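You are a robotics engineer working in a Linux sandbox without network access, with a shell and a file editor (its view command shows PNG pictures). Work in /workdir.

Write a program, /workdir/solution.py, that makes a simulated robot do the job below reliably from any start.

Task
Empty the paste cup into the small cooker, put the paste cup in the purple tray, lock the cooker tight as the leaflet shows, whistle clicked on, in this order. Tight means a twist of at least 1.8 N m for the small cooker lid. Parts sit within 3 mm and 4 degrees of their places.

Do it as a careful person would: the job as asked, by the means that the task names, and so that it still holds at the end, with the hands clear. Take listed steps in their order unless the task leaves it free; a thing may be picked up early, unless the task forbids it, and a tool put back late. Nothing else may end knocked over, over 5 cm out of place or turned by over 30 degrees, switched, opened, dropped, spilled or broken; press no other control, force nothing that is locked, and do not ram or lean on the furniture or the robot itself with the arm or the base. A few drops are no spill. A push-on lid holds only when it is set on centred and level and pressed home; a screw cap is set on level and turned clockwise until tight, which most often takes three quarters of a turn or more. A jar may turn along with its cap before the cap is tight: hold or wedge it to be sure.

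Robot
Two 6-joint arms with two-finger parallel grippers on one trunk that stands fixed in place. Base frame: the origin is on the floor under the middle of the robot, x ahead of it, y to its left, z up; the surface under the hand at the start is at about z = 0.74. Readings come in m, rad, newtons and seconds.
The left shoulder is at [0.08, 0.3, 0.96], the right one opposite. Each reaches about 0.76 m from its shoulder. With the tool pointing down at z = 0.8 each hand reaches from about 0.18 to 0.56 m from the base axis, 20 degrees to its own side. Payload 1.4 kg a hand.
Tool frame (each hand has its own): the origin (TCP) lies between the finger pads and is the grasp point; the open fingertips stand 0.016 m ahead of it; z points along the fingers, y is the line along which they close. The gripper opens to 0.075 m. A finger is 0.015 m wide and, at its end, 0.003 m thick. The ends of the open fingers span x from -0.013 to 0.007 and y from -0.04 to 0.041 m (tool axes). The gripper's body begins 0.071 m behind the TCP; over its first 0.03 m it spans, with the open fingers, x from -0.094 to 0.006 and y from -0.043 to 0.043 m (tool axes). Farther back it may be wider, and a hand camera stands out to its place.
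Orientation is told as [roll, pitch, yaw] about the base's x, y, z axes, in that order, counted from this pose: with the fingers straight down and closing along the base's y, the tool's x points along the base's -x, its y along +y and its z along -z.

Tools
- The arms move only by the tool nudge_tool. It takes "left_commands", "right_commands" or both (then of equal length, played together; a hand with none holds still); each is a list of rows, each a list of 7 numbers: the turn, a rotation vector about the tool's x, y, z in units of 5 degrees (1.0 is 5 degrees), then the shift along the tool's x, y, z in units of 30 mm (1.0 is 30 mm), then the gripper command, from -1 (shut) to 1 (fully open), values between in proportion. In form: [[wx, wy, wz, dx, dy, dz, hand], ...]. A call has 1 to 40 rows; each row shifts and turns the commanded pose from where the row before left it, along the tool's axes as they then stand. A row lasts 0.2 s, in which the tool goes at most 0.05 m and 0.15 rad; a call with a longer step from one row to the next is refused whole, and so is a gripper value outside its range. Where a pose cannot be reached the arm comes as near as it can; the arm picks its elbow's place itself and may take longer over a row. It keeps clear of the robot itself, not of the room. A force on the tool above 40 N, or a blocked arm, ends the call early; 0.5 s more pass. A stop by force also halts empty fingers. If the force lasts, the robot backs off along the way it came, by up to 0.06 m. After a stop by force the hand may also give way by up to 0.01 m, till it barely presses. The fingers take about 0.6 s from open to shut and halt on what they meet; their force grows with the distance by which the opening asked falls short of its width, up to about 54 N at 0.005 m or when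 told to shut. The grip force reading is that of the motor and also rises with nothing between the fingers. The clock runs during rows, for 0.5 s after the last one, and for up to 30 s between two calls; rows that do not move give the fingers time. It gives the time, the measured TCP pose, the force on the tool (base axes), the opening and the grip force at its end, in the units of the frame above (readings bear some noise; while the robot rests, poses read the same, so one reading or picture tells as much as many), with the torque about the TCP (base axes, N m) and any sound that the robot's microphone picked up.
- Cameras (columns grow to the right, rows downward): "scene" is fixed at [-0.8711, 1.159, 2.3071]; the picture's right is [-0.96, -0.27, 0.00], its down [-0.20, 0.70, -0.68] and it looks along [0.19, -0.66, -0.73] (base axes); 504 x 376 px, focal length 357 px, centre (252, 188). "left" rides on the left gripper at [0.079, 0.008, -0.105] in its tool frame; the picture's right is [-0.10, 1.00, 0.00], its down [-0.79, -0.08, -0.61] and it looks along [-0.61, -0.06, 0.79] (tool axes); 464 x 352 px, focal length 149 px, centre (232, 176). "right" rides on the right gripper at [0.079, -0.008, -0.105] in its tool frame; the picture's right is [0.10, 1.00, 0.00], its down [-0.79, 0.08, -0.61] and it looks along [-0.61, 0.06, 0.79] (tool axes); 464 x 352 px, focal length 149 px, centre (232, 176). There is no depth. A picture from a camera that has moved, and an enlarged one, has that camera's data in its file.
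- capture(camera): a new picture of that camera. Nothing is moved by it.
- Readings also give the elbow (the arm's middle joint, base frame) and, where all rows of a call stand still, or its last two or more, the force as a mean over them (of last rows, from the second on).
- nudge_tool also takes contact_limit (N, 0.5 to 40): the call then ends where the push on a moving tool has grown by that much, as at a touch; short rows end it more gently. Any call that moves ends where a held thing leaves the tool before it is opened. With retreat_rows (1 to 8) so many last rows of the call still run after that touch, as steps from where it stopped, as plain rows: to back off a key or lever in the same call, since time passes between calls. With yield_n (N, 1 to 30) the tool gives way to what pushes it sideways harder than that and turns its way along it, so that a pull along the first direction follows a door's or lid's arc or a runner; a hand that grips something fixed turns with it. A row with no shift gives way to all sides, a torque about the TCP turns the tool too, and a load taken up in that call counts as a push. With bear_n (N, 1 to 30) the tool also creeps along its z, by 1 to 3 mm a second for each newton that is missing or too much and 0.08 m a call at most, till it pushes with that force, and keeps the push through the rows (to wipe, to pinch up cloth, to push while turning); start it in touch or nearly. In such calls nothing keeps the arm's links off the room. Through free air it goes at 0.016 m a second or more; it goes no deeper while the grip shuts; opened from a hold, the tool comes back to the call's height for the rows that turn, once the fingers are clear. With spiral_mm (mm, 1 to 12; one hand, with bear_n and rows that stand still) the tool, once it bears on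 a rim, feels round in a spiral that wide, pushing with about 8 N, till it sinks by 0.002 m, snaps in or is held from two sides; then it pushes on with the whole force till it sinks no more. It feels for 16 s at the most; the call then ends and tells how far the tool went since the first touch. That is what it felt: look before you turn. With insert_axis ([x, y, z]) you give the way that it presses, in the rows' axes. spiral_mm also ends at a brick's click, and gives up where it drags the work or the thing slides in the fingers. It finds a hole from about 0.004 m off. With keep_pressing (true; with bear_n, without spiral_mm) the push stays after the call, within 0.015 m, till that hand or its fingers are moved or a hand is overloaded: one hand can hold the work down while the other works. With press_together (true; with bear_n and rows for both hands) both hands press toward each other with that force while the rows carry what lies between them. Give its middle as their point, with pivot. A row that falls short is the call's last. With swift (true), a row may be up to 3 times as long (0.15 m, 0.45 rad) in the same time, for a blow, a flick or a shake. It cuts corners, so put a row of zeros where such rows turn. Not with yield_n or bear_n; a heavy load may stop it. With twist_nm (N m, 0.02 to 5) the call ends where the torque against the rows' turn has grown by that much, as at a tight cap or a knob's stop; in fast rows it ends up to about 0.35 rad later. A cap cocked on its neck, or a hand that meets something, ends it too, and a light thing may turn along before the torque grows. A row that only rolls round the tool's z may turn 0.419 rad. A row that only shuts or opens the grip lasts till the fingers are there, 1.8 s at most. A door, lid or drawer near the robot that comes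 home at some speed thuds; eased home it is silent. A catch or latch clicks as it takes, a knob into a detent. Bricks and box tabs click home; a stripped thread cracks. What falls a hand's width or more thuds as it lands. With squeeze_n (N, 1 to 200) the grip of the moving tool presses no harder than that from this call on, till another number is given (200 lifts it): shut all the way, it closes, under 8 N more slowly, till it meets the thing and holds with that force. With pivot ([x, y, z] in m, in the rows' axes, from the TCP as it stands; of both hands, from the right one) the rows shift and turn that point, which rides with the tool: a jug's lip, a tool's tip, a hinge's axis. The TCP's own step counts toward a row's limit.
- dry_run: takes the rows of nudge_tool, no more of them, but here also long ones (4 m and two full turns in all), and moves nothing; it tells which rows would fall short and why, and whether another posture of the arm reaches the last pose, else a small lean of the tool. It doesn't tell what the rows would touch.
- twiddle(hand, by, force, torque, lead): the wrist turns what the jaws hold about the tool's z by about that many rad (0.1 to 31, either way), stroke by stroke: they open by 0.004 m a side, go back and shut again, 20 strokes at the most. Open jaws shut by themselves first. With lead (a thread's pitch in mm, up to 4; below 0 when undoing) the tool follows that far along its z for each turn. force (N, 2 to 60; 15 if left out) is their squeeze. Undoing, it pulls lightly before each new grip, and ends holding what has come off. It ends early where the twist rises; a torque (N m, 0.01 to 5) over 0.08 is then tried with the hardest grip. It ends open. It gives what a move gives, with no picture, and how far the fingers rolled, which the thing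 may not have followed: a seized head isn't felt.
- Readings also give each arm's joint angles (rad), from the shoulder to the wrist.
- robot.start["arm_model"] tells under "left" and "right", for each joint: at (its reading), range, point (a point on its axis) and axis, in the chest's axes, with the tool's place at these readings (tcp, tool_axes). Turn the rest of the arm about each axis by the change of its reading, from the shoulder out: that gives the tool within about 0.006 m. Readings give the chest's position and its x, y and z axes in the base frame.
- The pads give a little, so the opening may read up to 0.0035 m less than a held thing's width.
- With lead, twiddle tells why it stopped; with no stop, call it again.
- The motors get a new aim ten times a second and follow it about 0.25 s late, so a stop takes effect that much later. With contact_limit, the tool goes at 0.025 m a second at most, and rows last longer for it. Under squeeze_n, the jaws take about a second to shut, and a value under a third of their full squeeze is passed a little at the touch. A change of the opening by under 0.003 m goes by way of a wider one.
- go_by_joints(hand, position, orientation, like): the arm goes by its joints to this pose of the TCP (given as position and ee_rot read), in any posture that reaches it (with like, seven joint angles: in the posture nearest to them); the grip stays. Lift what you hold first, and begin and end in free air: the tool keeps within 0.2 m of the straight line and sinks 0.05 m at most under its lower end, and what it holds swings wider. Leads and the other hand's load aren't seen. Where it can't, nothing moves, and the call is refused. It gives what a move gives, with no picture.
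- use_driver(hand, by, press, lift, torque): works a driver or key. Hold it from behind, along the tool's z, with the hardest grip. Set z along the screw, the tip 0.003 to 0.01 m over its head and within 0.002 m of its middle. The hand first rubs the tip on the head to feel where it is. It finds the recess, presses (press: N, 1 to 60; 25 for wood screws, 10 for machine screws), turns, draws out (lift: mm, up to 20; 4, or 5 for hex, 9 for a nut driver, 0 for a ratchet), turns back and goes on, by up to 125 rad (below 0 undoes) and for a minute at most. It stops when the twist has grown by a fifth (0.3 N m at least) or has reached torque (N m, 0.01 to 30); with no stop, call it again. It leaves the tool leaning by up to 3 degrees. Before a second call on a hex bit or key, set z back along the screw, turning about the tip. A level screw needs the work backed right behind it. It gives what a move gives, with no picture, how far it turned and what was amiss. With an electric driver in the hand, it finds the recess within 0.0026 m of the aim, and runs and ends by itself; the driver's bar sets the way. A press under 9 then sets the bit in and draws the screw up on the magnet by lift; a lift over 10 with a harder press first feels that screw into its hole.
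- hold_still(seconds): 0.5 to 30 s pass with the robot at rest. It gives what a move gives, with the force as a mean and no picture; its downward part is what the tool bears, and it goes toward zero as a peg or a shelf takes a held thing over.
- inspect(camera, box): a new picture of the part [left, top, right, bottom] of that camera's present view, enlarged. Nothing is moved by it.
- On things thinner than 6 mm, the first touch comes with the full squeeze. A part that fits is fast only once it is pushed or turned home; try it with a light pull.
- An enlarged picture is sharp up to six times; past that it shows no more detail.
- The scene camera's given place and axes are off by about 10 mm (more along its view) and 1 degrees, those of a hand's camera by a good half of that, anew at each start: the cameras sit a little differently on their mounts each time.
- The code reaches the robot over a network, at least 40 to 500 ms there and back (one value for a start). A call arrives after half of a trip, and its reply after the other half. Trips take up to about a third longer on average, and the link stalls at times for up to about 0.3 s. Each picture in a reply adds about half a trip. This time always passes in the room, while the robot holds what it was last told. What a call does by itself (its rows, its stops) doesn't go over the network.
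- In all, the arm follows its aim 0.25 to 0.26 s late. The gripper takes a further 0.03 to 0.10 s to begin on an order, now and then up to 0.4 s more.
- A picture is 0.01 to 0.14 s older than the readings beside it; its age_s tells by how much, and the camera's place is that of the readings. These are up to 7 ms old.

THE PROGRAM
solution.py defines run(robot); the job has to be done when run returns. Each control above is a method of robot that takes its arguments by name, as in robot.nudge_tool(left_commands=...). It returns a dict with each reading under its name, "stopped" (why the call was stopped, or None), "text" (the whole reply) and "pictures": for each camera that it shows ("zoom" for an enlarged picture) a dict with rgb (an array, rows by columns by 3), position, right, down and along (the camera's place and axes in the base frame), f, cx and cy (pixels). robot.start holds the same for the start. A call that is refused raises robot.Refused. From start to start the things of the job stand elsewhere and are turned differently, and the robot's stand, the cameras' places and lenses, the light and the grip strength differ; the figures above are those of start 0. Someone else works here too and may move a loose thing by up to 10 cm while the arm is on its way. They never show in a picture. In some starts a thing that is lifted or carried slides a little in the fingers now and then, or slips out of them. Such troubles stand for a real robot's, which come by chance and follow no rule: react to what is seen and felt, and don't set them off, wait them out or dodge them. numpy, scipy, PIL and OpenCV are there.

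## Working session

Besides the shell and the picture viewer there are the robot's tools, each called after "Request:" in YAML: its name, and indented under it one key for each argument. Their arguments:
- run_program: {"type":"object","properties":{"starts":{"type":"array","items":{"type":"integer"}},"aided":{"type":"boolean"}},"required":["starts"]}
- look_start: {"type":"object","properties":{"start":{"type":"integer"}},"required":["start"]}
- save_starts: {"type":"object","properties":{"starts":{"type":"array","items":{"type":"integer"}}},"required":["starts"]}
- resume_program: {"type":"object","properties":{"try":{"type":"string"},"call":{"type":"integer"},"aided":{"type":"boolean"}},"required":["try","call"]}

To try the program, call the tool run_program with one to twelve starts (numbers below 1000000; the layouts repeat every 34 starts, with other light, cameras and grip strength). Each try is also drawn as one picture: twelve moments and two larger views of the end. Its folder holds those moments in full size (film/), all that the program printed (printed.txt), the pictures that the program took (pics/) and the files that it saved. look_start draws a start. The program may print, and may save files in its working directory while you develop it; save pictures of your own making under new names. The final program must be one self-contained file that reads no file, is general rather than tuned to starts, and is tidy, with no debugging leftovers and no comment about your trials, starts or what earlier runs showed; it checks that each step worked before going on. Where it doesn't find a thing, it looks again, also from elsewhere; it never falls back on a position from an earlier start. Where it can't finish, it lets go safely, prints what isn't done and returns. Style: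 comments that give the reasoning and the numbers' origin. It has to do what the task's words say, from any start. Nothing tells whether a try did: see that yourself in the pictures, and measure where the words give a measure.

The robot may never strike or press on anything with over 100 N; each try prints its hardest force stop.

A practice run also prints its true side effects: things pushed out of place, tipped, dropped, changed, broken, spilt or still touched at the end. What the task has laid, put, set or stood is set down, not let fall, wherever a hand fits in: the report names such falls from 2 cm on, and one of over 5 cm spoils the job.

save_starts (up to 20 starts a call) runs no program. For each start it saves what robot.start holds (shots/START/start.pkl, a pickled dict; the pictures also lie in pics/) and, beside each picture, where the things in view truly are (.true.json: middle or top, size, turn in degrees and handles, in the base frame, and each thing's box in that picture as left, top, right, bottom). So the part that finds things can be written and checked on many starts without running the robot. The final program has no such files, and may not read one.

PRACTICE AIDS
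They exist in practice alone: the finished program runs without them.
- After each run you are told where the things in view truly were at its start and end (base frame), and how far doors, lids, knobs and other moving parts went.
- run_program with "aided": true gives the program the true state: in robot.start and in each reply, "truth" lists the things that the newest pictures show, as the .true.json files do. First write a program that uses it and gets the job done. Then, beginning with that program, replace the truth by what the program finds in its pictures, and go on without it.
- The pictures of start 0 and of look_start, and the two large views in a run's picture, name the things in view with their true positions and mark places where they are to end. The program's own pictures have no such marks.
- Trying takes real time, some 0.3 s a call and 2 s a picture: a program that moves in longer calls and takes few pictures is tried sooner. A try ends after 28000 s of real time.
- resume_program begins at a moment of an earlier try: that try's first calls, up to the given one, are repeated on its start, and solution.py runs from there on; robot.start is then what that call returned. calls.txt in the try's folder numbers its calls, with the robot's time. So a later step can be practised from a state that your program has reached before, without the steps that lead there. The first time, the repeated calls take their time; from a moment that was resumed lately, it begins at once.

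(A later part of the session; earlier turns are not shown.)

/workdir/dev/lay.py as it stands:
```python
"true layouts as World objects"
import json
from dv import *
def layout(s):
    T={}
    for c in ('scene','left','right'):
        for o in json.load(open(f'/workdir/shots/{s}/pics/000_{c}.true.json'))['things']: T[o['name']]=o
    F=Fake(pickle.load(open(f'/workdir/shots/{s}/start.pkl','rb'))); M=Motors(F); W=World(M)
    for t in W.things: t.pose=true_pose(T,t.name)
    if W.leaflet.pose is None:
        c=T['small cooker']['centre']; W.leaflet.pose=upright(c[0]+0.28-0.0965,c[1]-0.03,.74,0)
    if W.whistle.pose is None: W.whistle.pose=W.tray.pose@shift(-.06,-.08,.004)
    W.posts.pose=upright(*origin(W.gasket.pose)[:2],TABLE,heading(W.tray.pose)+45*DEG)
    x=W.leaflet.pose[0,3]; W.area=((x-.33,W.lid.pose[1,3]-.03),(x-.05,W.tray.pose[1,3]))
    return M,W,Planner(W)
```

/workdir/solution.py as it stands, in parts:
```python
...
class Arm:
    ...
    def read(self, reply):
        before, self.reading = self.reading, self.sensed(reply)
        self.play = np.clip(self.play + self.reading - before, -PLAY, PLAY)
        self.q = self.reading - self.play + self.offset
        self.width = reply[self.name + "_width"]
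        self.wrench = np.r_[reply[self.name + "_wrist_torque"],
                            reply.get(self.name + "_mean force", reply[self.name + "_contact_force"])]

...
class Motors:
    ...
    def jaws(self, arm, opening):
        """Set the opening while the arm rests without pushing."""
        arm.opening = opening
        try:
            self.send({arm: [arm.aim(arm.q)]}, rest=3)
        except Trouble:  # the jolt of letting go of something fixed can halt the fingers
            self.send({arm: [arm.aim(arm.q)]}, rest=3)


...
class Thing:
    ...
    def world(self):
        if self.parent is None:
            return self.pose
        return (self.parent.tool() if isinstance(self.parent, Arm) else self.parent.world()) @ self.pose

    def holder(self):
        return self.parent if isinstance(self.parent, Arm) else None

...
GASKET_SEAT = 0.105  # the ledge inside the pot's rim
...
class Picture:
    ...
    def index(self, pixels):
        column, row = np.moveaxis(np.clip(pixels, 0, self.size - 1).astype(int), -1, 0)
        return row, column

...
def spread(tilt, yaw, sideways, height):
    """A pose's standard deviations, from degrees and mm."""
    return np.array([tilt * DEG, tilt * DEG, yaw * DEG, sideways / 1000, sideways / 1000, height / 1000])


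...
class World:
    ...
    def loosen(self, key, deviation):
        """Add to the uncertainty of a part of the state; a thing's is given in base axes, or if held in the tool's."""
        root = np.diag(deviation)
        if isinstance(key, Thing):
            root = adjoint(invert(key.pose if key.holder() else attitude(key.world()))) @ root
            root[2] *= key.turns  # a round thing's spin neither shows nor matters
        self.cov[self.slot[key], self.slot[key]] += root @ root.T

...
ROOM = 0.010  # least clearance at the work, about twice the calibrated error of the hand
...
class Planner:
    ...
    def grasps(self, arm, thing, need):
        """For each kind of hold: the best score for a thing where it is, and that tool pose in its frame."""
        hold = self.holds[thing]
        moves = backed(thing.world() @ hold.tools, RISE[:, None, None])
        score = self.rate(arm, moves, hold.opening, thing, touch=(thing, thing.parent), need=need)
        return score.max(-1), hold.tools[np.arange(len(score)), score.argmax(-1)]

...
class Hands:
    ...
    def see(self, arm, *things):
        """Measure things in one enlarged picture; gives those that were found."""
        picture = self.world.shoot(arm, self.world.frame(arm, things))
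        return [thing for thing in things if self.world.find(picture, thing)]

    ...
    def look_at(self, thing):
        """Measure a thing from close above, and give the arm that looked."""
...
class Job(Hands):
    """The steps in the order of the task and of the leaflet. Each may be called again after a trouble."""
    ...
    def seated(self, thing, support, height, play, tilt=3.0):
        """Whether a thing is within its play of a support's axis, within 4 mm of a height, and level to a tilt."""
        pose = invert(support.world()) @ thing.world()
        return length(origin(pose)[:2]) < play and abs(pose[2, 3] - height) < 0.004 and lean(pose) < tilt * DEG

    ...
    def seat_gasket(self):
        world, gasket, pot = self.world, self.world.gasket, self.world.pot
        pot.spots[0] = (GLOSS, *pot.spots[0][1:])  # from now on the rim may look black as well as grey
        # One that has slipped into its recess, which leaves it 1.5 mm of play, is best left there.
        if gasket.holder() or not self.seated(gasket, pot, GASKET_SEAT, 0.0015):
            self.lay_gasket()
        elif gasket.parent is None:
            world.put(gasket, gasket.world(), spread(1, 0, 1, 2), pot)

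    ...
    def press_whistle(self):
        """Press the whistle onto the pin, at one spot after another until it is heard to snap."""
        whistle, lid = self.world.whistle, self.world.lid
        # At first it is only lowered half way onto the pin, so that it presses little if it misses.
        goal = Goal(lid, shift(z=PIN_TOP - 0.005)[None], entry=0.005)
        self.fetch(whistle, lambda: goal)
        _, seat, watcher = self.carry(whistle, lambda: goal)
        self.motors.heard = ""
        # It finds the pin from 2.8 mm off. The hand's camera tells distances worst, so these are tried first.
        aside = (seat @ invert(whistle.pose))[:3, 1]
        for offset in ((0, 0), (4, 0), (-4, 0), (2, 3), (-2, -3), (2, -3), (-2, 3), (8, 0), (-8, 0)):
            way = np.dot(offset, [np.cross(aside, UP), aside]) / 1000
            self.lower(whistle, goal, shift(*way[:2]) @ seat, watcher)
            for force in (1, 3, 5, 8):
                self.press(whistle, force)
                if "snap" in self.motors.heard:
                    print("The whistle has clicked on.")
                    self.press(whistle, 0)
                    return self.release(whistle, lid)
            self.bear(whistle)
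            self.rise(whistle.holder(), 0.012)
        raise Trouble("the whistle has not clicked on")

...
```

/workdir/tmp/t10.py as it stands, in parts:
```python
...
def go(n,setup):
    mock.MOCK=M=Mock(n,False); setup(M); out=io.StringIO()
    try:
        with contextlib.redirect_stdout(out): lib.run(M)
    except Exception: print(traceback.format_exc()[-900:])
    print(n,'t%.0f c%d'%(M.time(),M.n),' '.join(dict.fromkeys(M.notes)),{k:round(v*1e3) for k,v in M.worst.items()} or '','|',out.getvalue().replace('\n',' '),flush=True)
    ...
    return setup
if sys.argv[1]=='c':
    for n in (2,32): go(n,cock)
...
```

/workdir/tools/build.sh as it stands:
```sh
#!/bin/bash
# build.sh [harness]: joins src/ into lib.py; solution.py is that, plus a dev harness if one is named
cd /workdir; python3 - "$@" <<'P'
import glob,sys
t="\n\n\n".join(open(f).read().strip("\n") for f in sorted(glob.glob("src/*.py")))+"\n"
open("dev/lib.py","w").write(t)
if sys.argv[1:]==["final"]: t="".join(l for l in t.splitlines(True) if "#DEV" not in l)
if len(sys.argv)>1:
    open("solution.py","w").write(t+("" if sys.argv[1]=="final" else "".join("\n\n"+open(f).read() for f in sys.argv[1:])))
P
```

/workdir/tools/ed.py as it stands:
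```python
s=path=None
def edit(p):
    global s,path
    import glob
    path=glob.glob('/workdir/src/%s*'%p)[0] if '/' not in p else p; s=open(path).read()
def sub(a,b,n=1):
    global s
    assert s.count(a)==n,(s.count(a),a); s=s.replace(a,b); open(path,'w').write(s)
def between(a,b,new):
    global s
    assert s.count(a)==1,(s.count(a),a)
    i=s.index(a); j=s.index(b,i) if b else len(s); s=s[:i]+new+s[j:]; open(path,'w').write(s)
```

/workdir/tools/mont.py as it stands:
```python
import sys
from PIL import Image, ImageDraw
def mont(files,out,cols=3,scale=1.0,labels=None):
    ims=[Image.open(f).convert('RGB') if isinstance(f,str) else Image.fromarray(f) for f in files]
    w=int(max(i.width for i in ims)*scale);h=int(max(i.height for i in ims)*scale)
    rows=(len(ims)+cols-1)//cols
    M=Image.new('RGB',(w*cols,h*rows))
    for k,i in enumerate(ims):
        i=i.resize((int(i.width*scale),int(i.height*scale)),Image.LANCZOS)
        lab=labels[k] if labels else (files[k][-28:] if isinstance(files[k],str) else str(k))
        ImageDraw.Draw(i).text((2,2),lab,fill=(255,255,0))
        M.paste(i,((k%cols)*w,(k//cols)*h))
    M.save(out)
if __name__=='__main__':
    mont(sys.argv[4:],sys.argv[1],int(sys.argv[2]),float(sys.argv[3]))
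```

View /workdir/tmp/m.png

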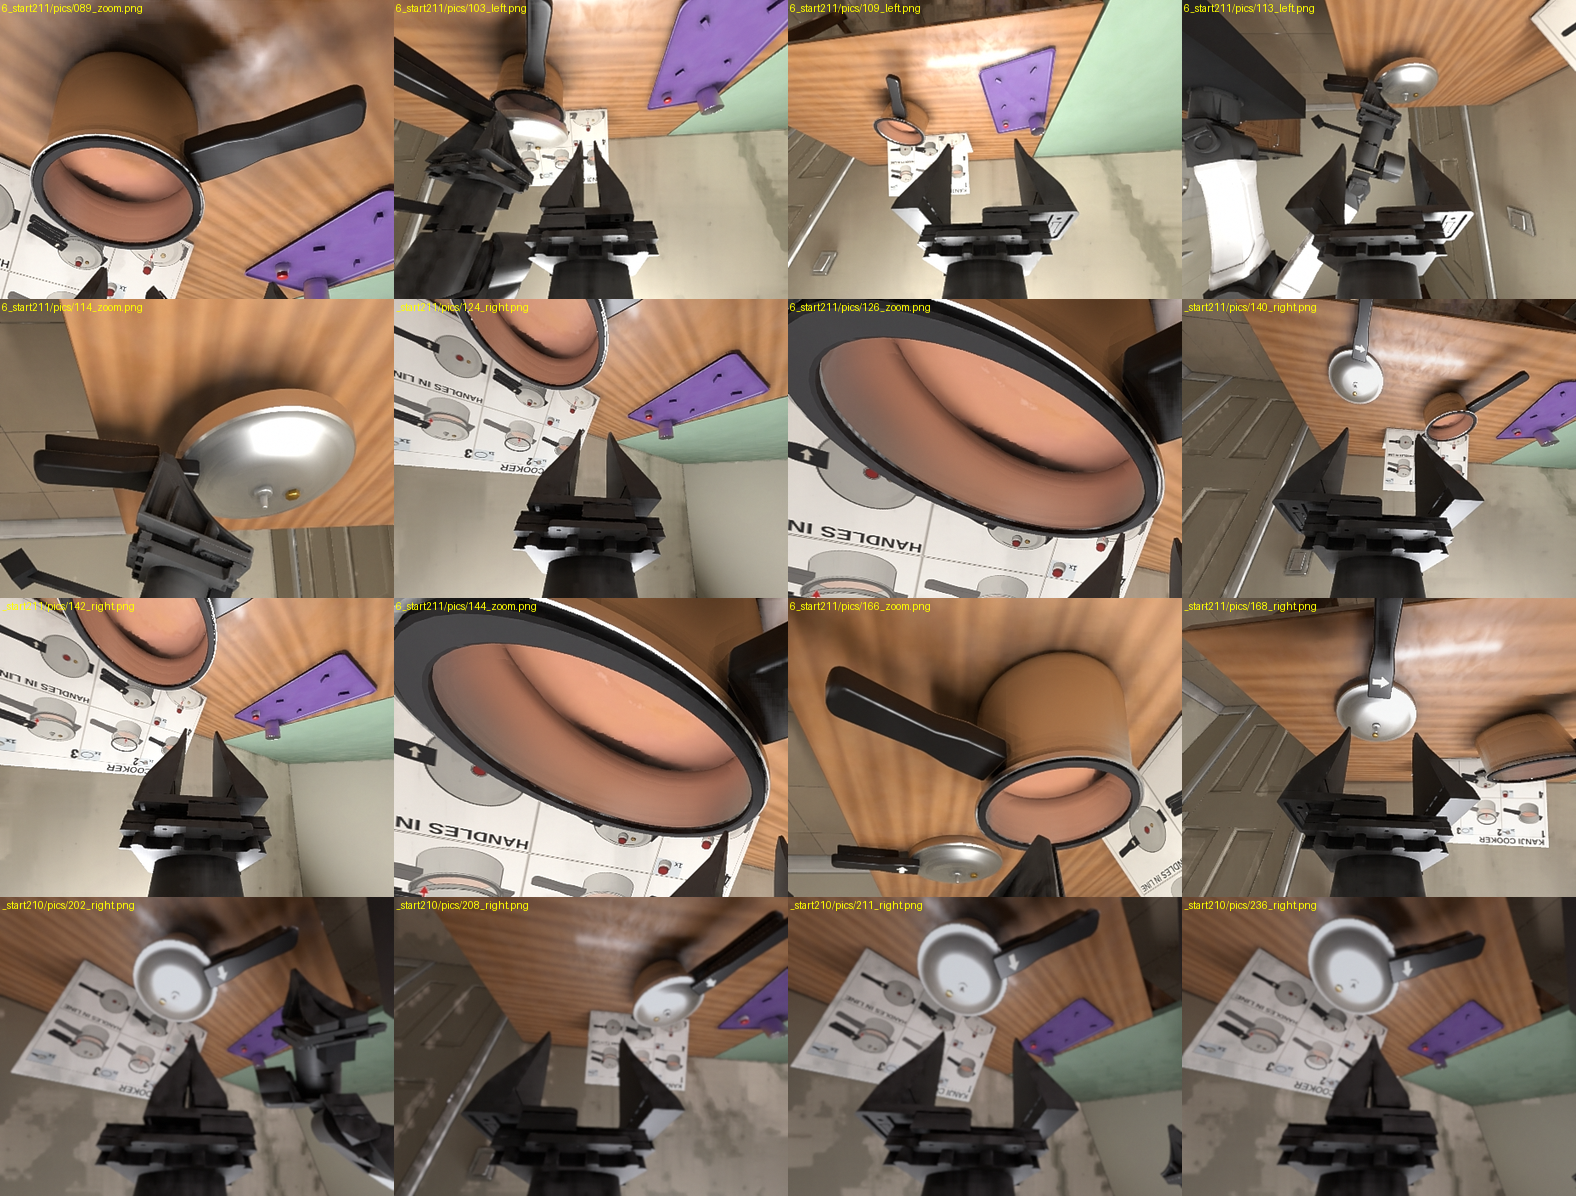

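```bash
cd /workdir && for f in runs/04[134]_*/say.txt; do echo -n "$(basename $(dirname $f)): "; grep -h "SEATED.* gasket" $f | tail -n +3 | awk '{printf "%s %s up%s t%s | ", substr($4,1,1), $6, $8, $10}'; echo; done | cut -c1-200
```

```text
041_start15: T (0.9,1.7) up0.2 t0.1 | 
041_start17: T (1.5,1.2) up0.9 t0.2 | 
041_start19: F (4.6,2.3) up2.3 t1.0 | T (-0.5,0.1) up-0.1 t0.6 | T (0.1,-1.2) up1.2 t0.2 | T (-0.2,-0.5) up0.9 t0.1 | 
041_start20: T (0.9,1.0) up0.5 t0.4 | 
041_start21: T (1.6,0.8) up-0.1 t0.2 | 
041_start23: T (2.9,0.4) up0.4 t0.5 | 
041_start24: T (2.0,1.5) up-0.1 t0.3 | 
041_start25: T (0.1,1.7) up0.8 t0.2 | 
041_start26: T (0.3,0.9) up0.3 t0.1 | 
041_start27: T (1.3,0.7) up0.1 t0.4 | 
041_start28: T (-0.3,0.3) up0.1 t0.1 | 
041_start29: T (-0.7,-1.5) up0.4 t0.2 | 
043_start0: T (-0.1,-1.3) up0.7 t0.5 | T (0.9,-1.2) up0.8 t0.4 | 
043_start10: T (-0.3,-0.6) up-1.2 t0.1 | T (-2.2,0.9) up0.2 t0.2 | T (-1.8,0.9) up0.5 t0.1 | 
043_start30: T (-0.5,-0.3) up-0.0 t0.7 | F (-2.7,-2.4) up0.1 t1.0 | T (-0.6,0.3) up-0.4 t0.7 | T (-0.6,1.3) up-0.2 t0.2 | 
043_start31: T (-0.1,-1.2) up-0.3 t0.8 | T (-0.9,-1.2) up-0.3 t0.4 | T (0.7,0.1) up0.3 t0.2 | 
043_start32: T (-0.4,1.4) up2.6 t0.8 | 
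043_start33: T (0.3,0.5) up0.4 t0.8 | T (0.9,-0.1) up1.0 t0.1 | T (0.8,1.1) up0.6 t0.1 | 
043_start4: T (-0.1,1.2) up-1.7 t0.4 | T (0.7,1.3) up0.9 t0.2 | T (0.5,1.3) up0.3 t0.0 | T (1.3,0.5) up0.2 t0.1 | 
043_start7: T (-0.7,0.2) up2.5 t0.3 | T (-0.4,1.3) up1.0 t0.2 | 
044_start100: T (0.9,0.2) up-0.1 t0.1 | T (0.3,-1.5) up1.1 t0.3 | 
044_start101: T (0.3,1.3) up0.8 t0.3 | T (0.8,1.6) up0.7 t0.2 | 
044_start69: T (-2.0,-0.7) up1.2 t0.5 | T (-1.4,0.2) up1.8 t0.7 | 
044_start70: T (0.5,0.4) up-0.8 t0.5 | T (1.6,0.0) up1.8 t0.4 | T (0.7,-0.4) up1.0 t0.6 | T (0.5,0.0) up0.9 t0.6 | 
044_start71: T (0.6,2.4) up1.0 t0.3 | T (0.9,2.2) up1.0 t0.3 | 
044_start73: T (0.2,0.3) up1.4 t0.2 | T (0.1,0.7) up1.3 t0.2 | 
044_start77: F (133.5,-299.6) up-95.2 t3.1 | T (1.5,-0.1) up0.5 t0.4 | T (2.1,-0.9) up2.2 t0.7 | T (2.6,-1.1) up2.3 t0.7 | 
044_start80: T (0.5,2.4) up2.1 t0.6 | T (1.5,1.8) up1.1 t0.5 | 
044_start82: T (-1.3,0.7) up0.2 t0.4 | T (-1.3,0.0) up0.1 t0.4 | 
044_start90: T (0.0,0.8) up1.0 t0.2 | T (1.1,0.8) up0.6 t0.2 | 
044_start98: T (0.4,2.5) up1.8 t0.2 | T (3.2,1.3) up1.1 t0.1 | 
044_start99: T (-0.0,2.2) up1.8 t0.4 | T (0.6,1.3) up0.9 t0.2 | 
```

```bash
cd /workdir && PYTHONPATH=tools python3 - <<'EOF'
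from ed import *
edit('70')
sub('''        # One that has slipped into its recess, which leaves it 1.5 mm of play, is best left there.
        if gasket.holder() or not self.seated(gasket, pot, GASKET_SEAT, 0.0015):
''','''        if gasket.parent is pot:  # it has been laid, and a slanting view has raised a doubt
            world.loosen(gasket, spread(1, 0, 3, 2))
            self.see(self.look_at(gasket), gasket, pot)
        # One that lies in its recess, which leaves it 1.5 mm of play, is best left there.
        if gasket.holder() or not self.seated(gasket, pot, GASKET_SEAT, 0.002):
''')
EOF
tools/build.sh final; awk 'length>120' solution.py; python3 -m py_compile solution.py
cat >> tmp/t10.py <<'EOF'
EOF
python3 - <<'EOF'
s=open('/workdir/tmp/t10.py').read()
s=s[:s.index("if sys.argv[1]=='c':")]+'''
def doubt(M):
    left=[1]; f=Job.seated
    def g(J,t,s,h,play,*a):
        if play==0.004 and left: left.pop(); return False
        return f(J,t,s,h,play,*a)
    Job.seated=g
if sys.argv[1]=='c':
    go(7,doubt); go(14,doubt)
    for n in (10,12,16,18): go(n,lambda M:0)
else:
    for n in (11,13,15,17,19,20,21): go(n,lambda M:0)
'''
open('/workdir/tmp/t10.py','w').write(s)
EOF
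(OMP_NUM_THREADS=1 timeout 500 python3 tmp/t10.py c > tmp/a.txt 2>&1 &  OMP_NUM_THREADS=1 timeout 500 python3 tmp/t10.py w > tmp/b.txt 2>&1; wait); cat tmp/a.txt tmp/b.txt | sed 's/The lid is locked; the twist read 2.7 N m.//; s/The whistle has clicked on. //; s/Trouble: //g'
```

```text
7 t359 c136 C32 g1.2 l1.7/26.3 w1.9  | the gasket has left its seat.  All steps are done. 
14 t401 c154 C31 g0.5 L71 l2.5/25.2 w1.7  | the gasket has left its seat.  All steps are done. 
10 t383 c158 C31 g1.1 L82 l2.5/26.3 w1.2  |  All steps are done. 
12 t327 c136 C31 g0.8 l2.1/26.5 w0.9 {86: 0, 87: -3} |  All steps are done. 
16 t374 c145 C32 g0.7 l2.4/26.4 W107 w2.0  |  All steps are done. 
18 t331 c130 C32 g1.2 l1.9/26.8 w2.3  |  All steps are done. 
11 t326 c130 C31 g0.8 l2.6/26.6 whistle fell 10 w2.4  |  All steps are done. 
13 t422 c168 C32 g0.5 L76 l2.4/26.6 W129 w1.9  |  All steps are done. 
15 t315 c122 C31 g0.5 l2.4/26.4 w1.9  |  All steps are done. 
17 t346 c138 C32 g0.5 l3.2/26.3 w1.6  |  All steps are done. 
19 t375 c152 C32 g0.4 L79 l2.9/26.1 w1.4  |  All steps are done. 
20 t328 c138 C32 g1.2 l2.4/26.5 w2.0  |  All steps are done. 
21 t307 c123 C30 g0.4 l3.0/26.9 w1.7  |  All steps are done. 
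```

```bash
cd /workdir && cat > tmp/t11.py <<'EOF'
import sys; sys.path[:0]=['/workdir/dev']
from lay import *
for n in range(34):
    M,W,P=layout(n); o=[]
    for t in (W.cup,W.whistle):
        for a in M.arms:
            s1,t1=P.grasps(a,t,ROOM); P.in_sight=lambda e,p:np.ones(e.shape[:-1],bool); s0,t0=P.grasps(a,t,ROOM); del P.in_sight
            k=np.isfinite(s0)&(s0!=s1)
            if k.any(): o.append('%s %s %s %s'%(t.name,a.name,np.flatnonzero(k),np.round((s0[k]-s1[k]),2)))
    if o: print(n,o)
EOF
OMP_NUM_THREADS=1 python3 tmp/t11.py; cp -r src old/src_m; grep -c DEV solution.py
```

```text
0
```

Request:
run_program:
  starts: [214,215,216,217,218,219,220,221,222,223,224,225]
  aided: false

```text
start 214: the program ran to its end; ended at 362 s after 192 calls; force stops 0; side effects: none; picture: runs/047_start214/film.png
truly, at the start (base frame, m): paste cup middle [0.395, -0.183, 0.776], turned -85.0 degrees; small cooker middle [0.459, -0.007, 0.794], turned 150.0 degrees; kanji tray top [0.452, 0.349, 0.744], turned -171.0 degrees; gasket middle [0.461, 0.295, 0.757], turned -171.0 degrees; small cooker lid middle [0.527, -0.431, 0.765], turned 18.0 degrees; red-topped whistle middle [0.498, 0.442, 0.759], turned 9.0 degrees; purple tray middle [0.452, 0.349, 0.747], turned -171.0 degrees; leaflet middle [0.737, -0.035, 0.873], turned -90.0 degrees
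truly, at the end (base frame, m): paste cup middle [0.387, 0.448, 0.78], turned -14.0 degrees; small cooker middle [0.459, -0.011, 0.794], turned 141.0 degrees; kanji tray top [0.452, 0.349, 0.744], turned -171.0 degrees; small cooker lid middle [0.452, -0.007, 0.862], turned 142.0 degrees; red-topped whistle middle [0.502, -0.045, 0.889], turned -110.0 degrees; purple tray middle [0.452, 0.349, 0.747], turned -171.0 degrees
The lid is locked; the twist read 3.5 N m.
The whistle has clicked on.
All steps are done.

start 215: the program ran to its end; ended at 367 s after 215 calls; force stops 0; side effects: none; picture: runs/047_start215/film.png
truly, at the start (base frame, m): paste cup middle [0.268, -0.098, 0.776], turned -88.0 degrees; small cooker middle [0.369, 0.065, 0.794], turned -174.0 degrees; kanji tray top [0.416, 0.439, 0.744], turned -92.0 degrees; gasket middle [0.471, 0.438, 0.757], turned -92.0 degrees; small cooker lid middle [0.398, -0.32, 0.765], turned -82.0 degrees; red-topped whistle middle [0.332, 0.502, 0.759], turned 88.0 degrees; purple tray middle [0.416, 0.439, 0.747], turned -92.0 degrees; leaflet middle [0.671, 0.003, 0.873], turned -90.0 degrees
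truly, at the end (base frame, m): paste cup middle [0.316, 0.377, 0.78], turned 122.0 degrees; small cooker middle [0.367, 0.064, 0.794], turned -176.0 degrees; kanji tray top [0.416, 0.44, 0.744], turned -92.0 degrees; small cooker lid middle [0.36, 0.063, 0.862], turned -176.0 degrees; red-topped whistle middle [0.422, 0.068, 0.889], turned 97.0 degrees; purple tray middle [0.416, 0.44, 0.747], turned -92.0 degrees
Trouble: the lid is not where it was.
The lid is locked; the twist read 3.0 N m.
Trouble: stopped in row 11 (left hand): the held thing left the tool; the commanded pose is now the measured one.
The whistle has clicked on.
All steps are done.

start 216: the program ran to its end; ended at 329 s after 171 calls; force stops 0; side effects: none; picture: runs/047_start216/film.png
truly, at the start (base frame, m): paste cup middle [0.448, -0.17, 0.776], turned -87.0 degrees; small cooker middle [0.509, -0.007, 0.794], turned 150.0 degrees; kanji tray top [0.532, 0.387, 0.744], turned -92.0 degrees; gasket middle [0.587, 0.385, 0.757], turned -92.0 degrees; small cooker lid middle [0.481, -0.316, 0.765], turned -176.0 degrees; purple tray middle [0.532, 0.387, 0.747], turned -92.0 degrees
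truly, at the end (base frame, m): paste cup middle [0.426, 0.324, 0.78], turned -30.0 degrees; small cooker middle [0.509, -0.006, 0.794], turned 147.0 degrees; kanji tray top [0.533, 0.387, 0.744], turned -92.0 degrees; small cooker lid middle [0.502, -0.003, 0.862], turned 148.0 degrees; red-topped whistle middle [0.556, -0.036, 0.889], turned 36.0 degrees; purple tray middle [0.533, 0.387, 0.747], turned -92.0 degrees
The lid is locked; the twist read 3.5 N m.
The whistle has clicked on.
All steps are done.

start 217: the program ran to its end; ended at 125 s after 47 calls; force stops 0; side effects: none; picture: runs/047_start217/film.png
truly, at the start (base frame, m): paste cup middle [0.437, -0.265, 0.776], turned -90.0 degrees; small cooker middle [0.509, -0.107, 0.794], turned 150.0 degrees; kanji tray top [0.542, 0.276, 0.744], turned 102.0 degrees; gasket middle [0.488, 0.265, 0.757], turned 102.0 degrees; small cooker lid middle [0.505, -0.479, 0.765], turned -84.0 degrees; red-topped whistle middle [0.638, 0.235, 0.759], turned -78.0 degrees; purple tray middle [0.542, 0.276, 0.747], turned 102.0 degrees; leaflet middle [0.787, -0.135, 0.873], turned -90.0 degrees
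truly, at the end (base frame, m): paste cup middle [0.437, -0.265, 0.776], turned -90.0 degrees; small cooker middle [0.509, -0.107, 0.794], turned 150.0 degrees; gasket middle [0.488, 0.265, 0.757], turned 102.0 degrees; small cooker lid middle [0.505, -0.479, 0.765], turned -84.0 degrees
Trouble: the cup is not where it was.
Trouble: the cup is not where it was.
Trouble: the cup is not where it was.
Trouble: the cup is not where it was.
Trouble: the cup is not where it was.
Trouble: the cup is not where it was.
Not done: empty the paste cup into the cooker; put the cup in the tray; lay the gasket in the rim; set the lid on; turn the lid tight; click the whistle on; see that the cup still stands in the tray.

start 218: the program ran to its end; ended at 351 s after 196 calls; force stops 0; side effects: none; picture: runs/047_start218/film.png
truly, at the start (base frame, m): paste cup middle [0.414, -0.152, 0.776], turned -164.0 degrees; small cooker middle [0.492, 0.029, 0.794], turned -18.0 degrees; kanji tray top [0.524, 0.351, 0.744], turned 175.0 degrees; gasket middle [0.52, 0.296, 0.757], turned 175.0 degrees; small cooker lid middle [0.524, -0.388, 0.765], turned 107.0 degrees; red-topped whistle middle [0.591, 0.431, 0.759], turned -5.0 degrees; purple tray middle [0.524, 0.351, 0.747], turned 175.0 degrees
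truly, at the end (base frame, m): paste cup middle [0.471, 0.46, 0.78], turned -88.0 degrees; small cooker middle [0.492, 0.028, 0.794], turned -19.0 degrees; kanji tray top [0.524, 0.351, 0.744], turned 175.0 degrees; small cooker lid middle [0.499, 0.026, 0.862], turned -20.0 degrees; purple tray middle [0.524, 0.351, 0.747], turned 175.0 degrees
The lid is locked; the twist read 2.6 N m.
The whistle has clicked on.
All steps are done.

start 219: the program ran to its end; ended at 285 s after 178 calls; force stops 0; side effects: none; picture: runs/047_start219/film.png
truly, at the start (base frame, m): paste cup middle [0.446, -0.179, 0.776], turned -81.0 degrees; small cooker middle [0.509, -0.007, 0.794], turned 150.0 degrees; kanji tray top [0.485, 0.351, 0.744], turned 157.0 degrees; gasket middle [0.463, 0.3, 0.757], turned 157.0 degrees; small cooker lid middle [0.448, -0.407, 0.765], turned -91.0 degrees; purple tray middle [0.485, 0.351, 0.747], turned 157.0 degrees
truly, at the end (base frame, m): paste cup middle [0.468, 0.472, 0.78], turned -4.0 degrees; small cooker middle [0.508, -0.009, 0.794], turned 133.0 degrees; kanji tray top [0.485, 0.351, 0.744], turned 157.0 degrees; small cooker lid middle [0.502, -0.004, 0.862], turned 134.0 degrees; purple tray middle [0.485, 0.351, 0.747], turned 157.0 degrees
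The lid is locked; the twist read 4.1 N m.
The whistle has clicked on.
All steps are done.

start 220: the program ran to its end; ended at 424 s after 221 calls; force stops 0; side effects: none; picture: runs/047_start220/film.png
truly, at the start (base frame, m): paste cup middle [0.457, -0.297, 0.776], turned -73.0 degrees; small cooker middle [0.499, -0.115, 0.794], turned 175.0 degrees; kanji tray top [0.499, 0.164, 0.744], turned -179.0 degrees; gasket middle [0.5, 0.109, 0.757], turned -179.0 degrees; small cooker lid middle [0.482, -0.455, 0.765], turned 179.0 degrees; red-topped whistle middle [0.558, 0.25, 0.759], turned 1.0 degrees; purple tray middle [0.499, 0.164, 0.747], turned -179.0 degrees; leaflet middle [0.787, -0.185, 0.873], turned -90.0 degrees
truly, at the end (base frame, m): paste cup middle [0.434, 0.27, 0.78], turned -12.0 degrees; small cooker middle [0.498, -0.118, 0.794], turned 159.0 degrees; kanji tray top [0.499, 0.164, 0.744], turned -179.0 degrees; small cooker lid middle [0.49, -0.116, 0.862], turned 160.0 degrees; red-topped whistle middle [0.549, -0.137, 0.889], turned -61.0 degrees
The lid is locked; the twist read 3.1 N m.
The whistle has clicked on.
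All steps are done.

start 221: the program ran to its end; ended at 375 s after 199 calls; force stops 0; side effects: none; picture: runs/047_start221/film.png
truly, at the start (base frame, m): paste cup middle [0.355, -0.273, 0.776], turned -90.0 degrees; small cooker middle [0.409, -0.107, 0.794], turned 150.0 degrees; kanji tray top [0.41, 0.261, 0.744], turned 107.0 degrees; gasket middle [0.357, 0.246, 0.757], turned 107.0 degrees; small cooker lid middle [0.39, -0.432, 0.765], turned 171.0 degrees; red-topped whistle middle [0.509, 0.228, 0.759], turned -73.0 degrees; purple tray middle [0.41, 0.261, 0.747], turned 107.0 degrees; leaflet middle [0.687, -0.135, 0.873], turned -90.0 degrees
truly, at the end (base frame, m): paste cup middle [0.5, 0.345, 0.78], turned -6.0 degrees; small cooker middle [0.407, -0.112, 0.794], turned 137.0 degrees; kanji tray top [0.41, 0.261, 0.744], turned 107.0 degrees; small cooker lid middle [0.401, -0.107, 0.862], turned 138.0 degrees; purple tray middle [0.41, 0.261, 0.747], turned 107.0 degrees
The lid is locked; the twist read 3.1 N m.
Trouble: the whistle is not where it was.
The whistle has clicked on.
All steps are done.

start 222: the program ran to its end; ended at 297 s after 167 calls; force stops 0; side effects: none; picture: runs/047_start222/film.png
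truly, at the start (base frame, m): paste cup middle [0.428, -0.224, 0.776], turned -84.0 degrees; small cooker middle [0.509, -0.057, 0.794], turned 150.0 degrees; kanji tray top [0.489, 0.205, 0.744], turned -90.0 degrees; gasket middle [0.544, 0.205, 0.757], turned -90.0 degrees; small cooker lid middle [0.503, -0.464, 0.765], turned 176.0 degrees; red-topped whistle middle [0.404, 0.266, 0.759], turned 90.0 degrees; purple tray middle [0.489, 0.205, 0.747], turned -90.0 degrees; leaflet middle [0.787, -0.085, 0.873], turned -90.0 degrees
truly, at the end (base frame, m): paste cup middle [0.39, 0.189, 0.78], turned -37.0 degrees; small cooker middle [0.507, -0.055, 0.794], turned 143.0 degrees; kanji tray top [0.489, 0.205, 0.744], turned -90.0 degrees; small cooker lid middle [0.5, -0.051, 0.862], turned 143.0 degrees; red-topped whistle middle [0.55, -0.088, 0.889], turned 68.0 degrees
The lid is locked; the twist read 3.5 N m.
The whistle has clicked on.
All steps are done.

start 223: the program ran to its end; ended at 393 s after 185 calls; force stops 0; side effects: none; picture: runs/047_start223/film.png
truly, at the start (base frame, m): paste cup middle [0.429, -0.274, 0.776], turned -167.0 degrees; small cooker middle [0.495, -0.071, 0.794], turned -170.0 degrees; kanji tray top [0.507, 0.236, 0.744], turned 169.0 degrees; gasket middle [0.497, 0.182, 0.757], turned 169.0 degrees; small cooker lid middle [0.534, -0.45, 0.765], turned 3.0 degrees; red-topped whistle middle [0.583, 0.308, 0.759], turned -11.0 degrees; purple tray middle [0.507, 0.236, 0.747], turned 169.0 degrees
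truly, at the end (base frame, m): paste cup middle [0.47, 0.353, 0.78], turned -98.0 degrees; small cooker middle [0.493, -0.075, 0.794], turned 178.0 degrees; kanji tray top [0.507, 0.236, 0.744], turned 169.0 degrees; small cooker lid middle [0.486, -0.075, 0.862], turned 179.0 degrees
The lid is locked; the twist read 3.4 N m.
The whistle has clicked on.
All steps are done.

start 224: the program ran to its end; ended at 300 s after 180 calls; force stops 0; side effects: none; picture: runs/047_start224/film.png
truly, at the start (base frame, m): paste cup middle [0.427, -0.174, 0.776], turned -80.0 degrees; small cooker middle [0.509, -0.007, 0.794], turned 150.0 degrees; kanji tray top [0.499, 0.273, 0.744], turned -89.0 degrees; gasket middle [0.554, 0.274, 0.757], turned -89.0 degrees; small cooker lid middle [0.482, -0.33, 0.765], turned -178.0 degrees; red-topped whistle middle [0.413, 0.332, 0.759], turned 91.0 degrees; purple tray middle [0.499, 0.273, 0.747], turned -89.0 degrees
truly, at the end (base frame, m): paste cup middle [0.394, 0.207, 0.78], turned -39.0 degrees; small cooker middle [0.511, -0.008, 0.794], turned 137.0 degrees; kanji tray top [0.499, 0.273, 0.744], turned -89.0 degrees; small cooker lid middle [0.504, -0.004, 0.862], turned 138.0 degrees; red-topped whistle middle [0.551, -0.045, 0.889], turned 99.0 degrees; purple tray middle [0.499, 0.273, 0.747], turned -89.0 degrees
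The lid is locked; the twist read 3.4 N m.
The whistle has clicked on.
All steps are done.

start 225: the program ran to its end; ended at 349 s after 209 calls; force stops 0; side effects: none; picture: runs/047_start225/film.png
truly, at the start (base frame, m): paste cup middle [0.399, -0.124, 0.776], turned -80.0 degrees; small cooker middle [0.459, 0.046, 0.794], turned 149.0 degrees; kanji tray top [0.449, 0.375, 0.744], turned -2.0 degrees; gasket middle [0.451, 0.43, 0.757], turned -2.0 degrees; small cooker lid middle [0.508, -0.411, 0.765], turned 174.0 degrees; red-topped whistle middle [0.386, 0.292, 0.759], turned 178.0 degrees; purple tray middle [0.449, 0.375, 0.747], turned -2.0 degrees
truly, at the end (base frame, m): paste cup middle [0.513, 0.264, 0.78], turned -65.0 degrees; small cooker middle [0.459, 0.046, 0.794], turned 144.0 degrees; kanji tray top [0.457, 0.375, 0.744], turned -2.0 degrees; small cooker lid middle [0.452, 0.049, 0.862], turned 145.0 degrees; red-topped whistle middle [0.503, 0.014, 0.889], turned 153.0 degrees; purple tray middle [0.457, 0.375, 0.747], turned -2.0 degrees
Trouble: an arm came too close to the robot.
The lid is locked; the twist read 3.3 N m.
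Trouble: something is in the way of the hand.
The whistle has clicked on.
All steps are done.
```

```bash
cd /workdir; A=runs/047_start217/pics; ls $A | grep png | sed 's/.png//' | tr '\n' ' '; python3 tools/mont.py tmp/m.png 3 1.1 $(ls $A/*.png | sed -n '4,12p')
```

```text
000_left 000_right 000_scene 001_zoom 002_zoom 004_right 005_left 008_right 010_left 013_right 015_left 018_left 023_right 026_left 031_right 036_left 040_right 043_left 048_right 051_left 056_right 059_left 
```

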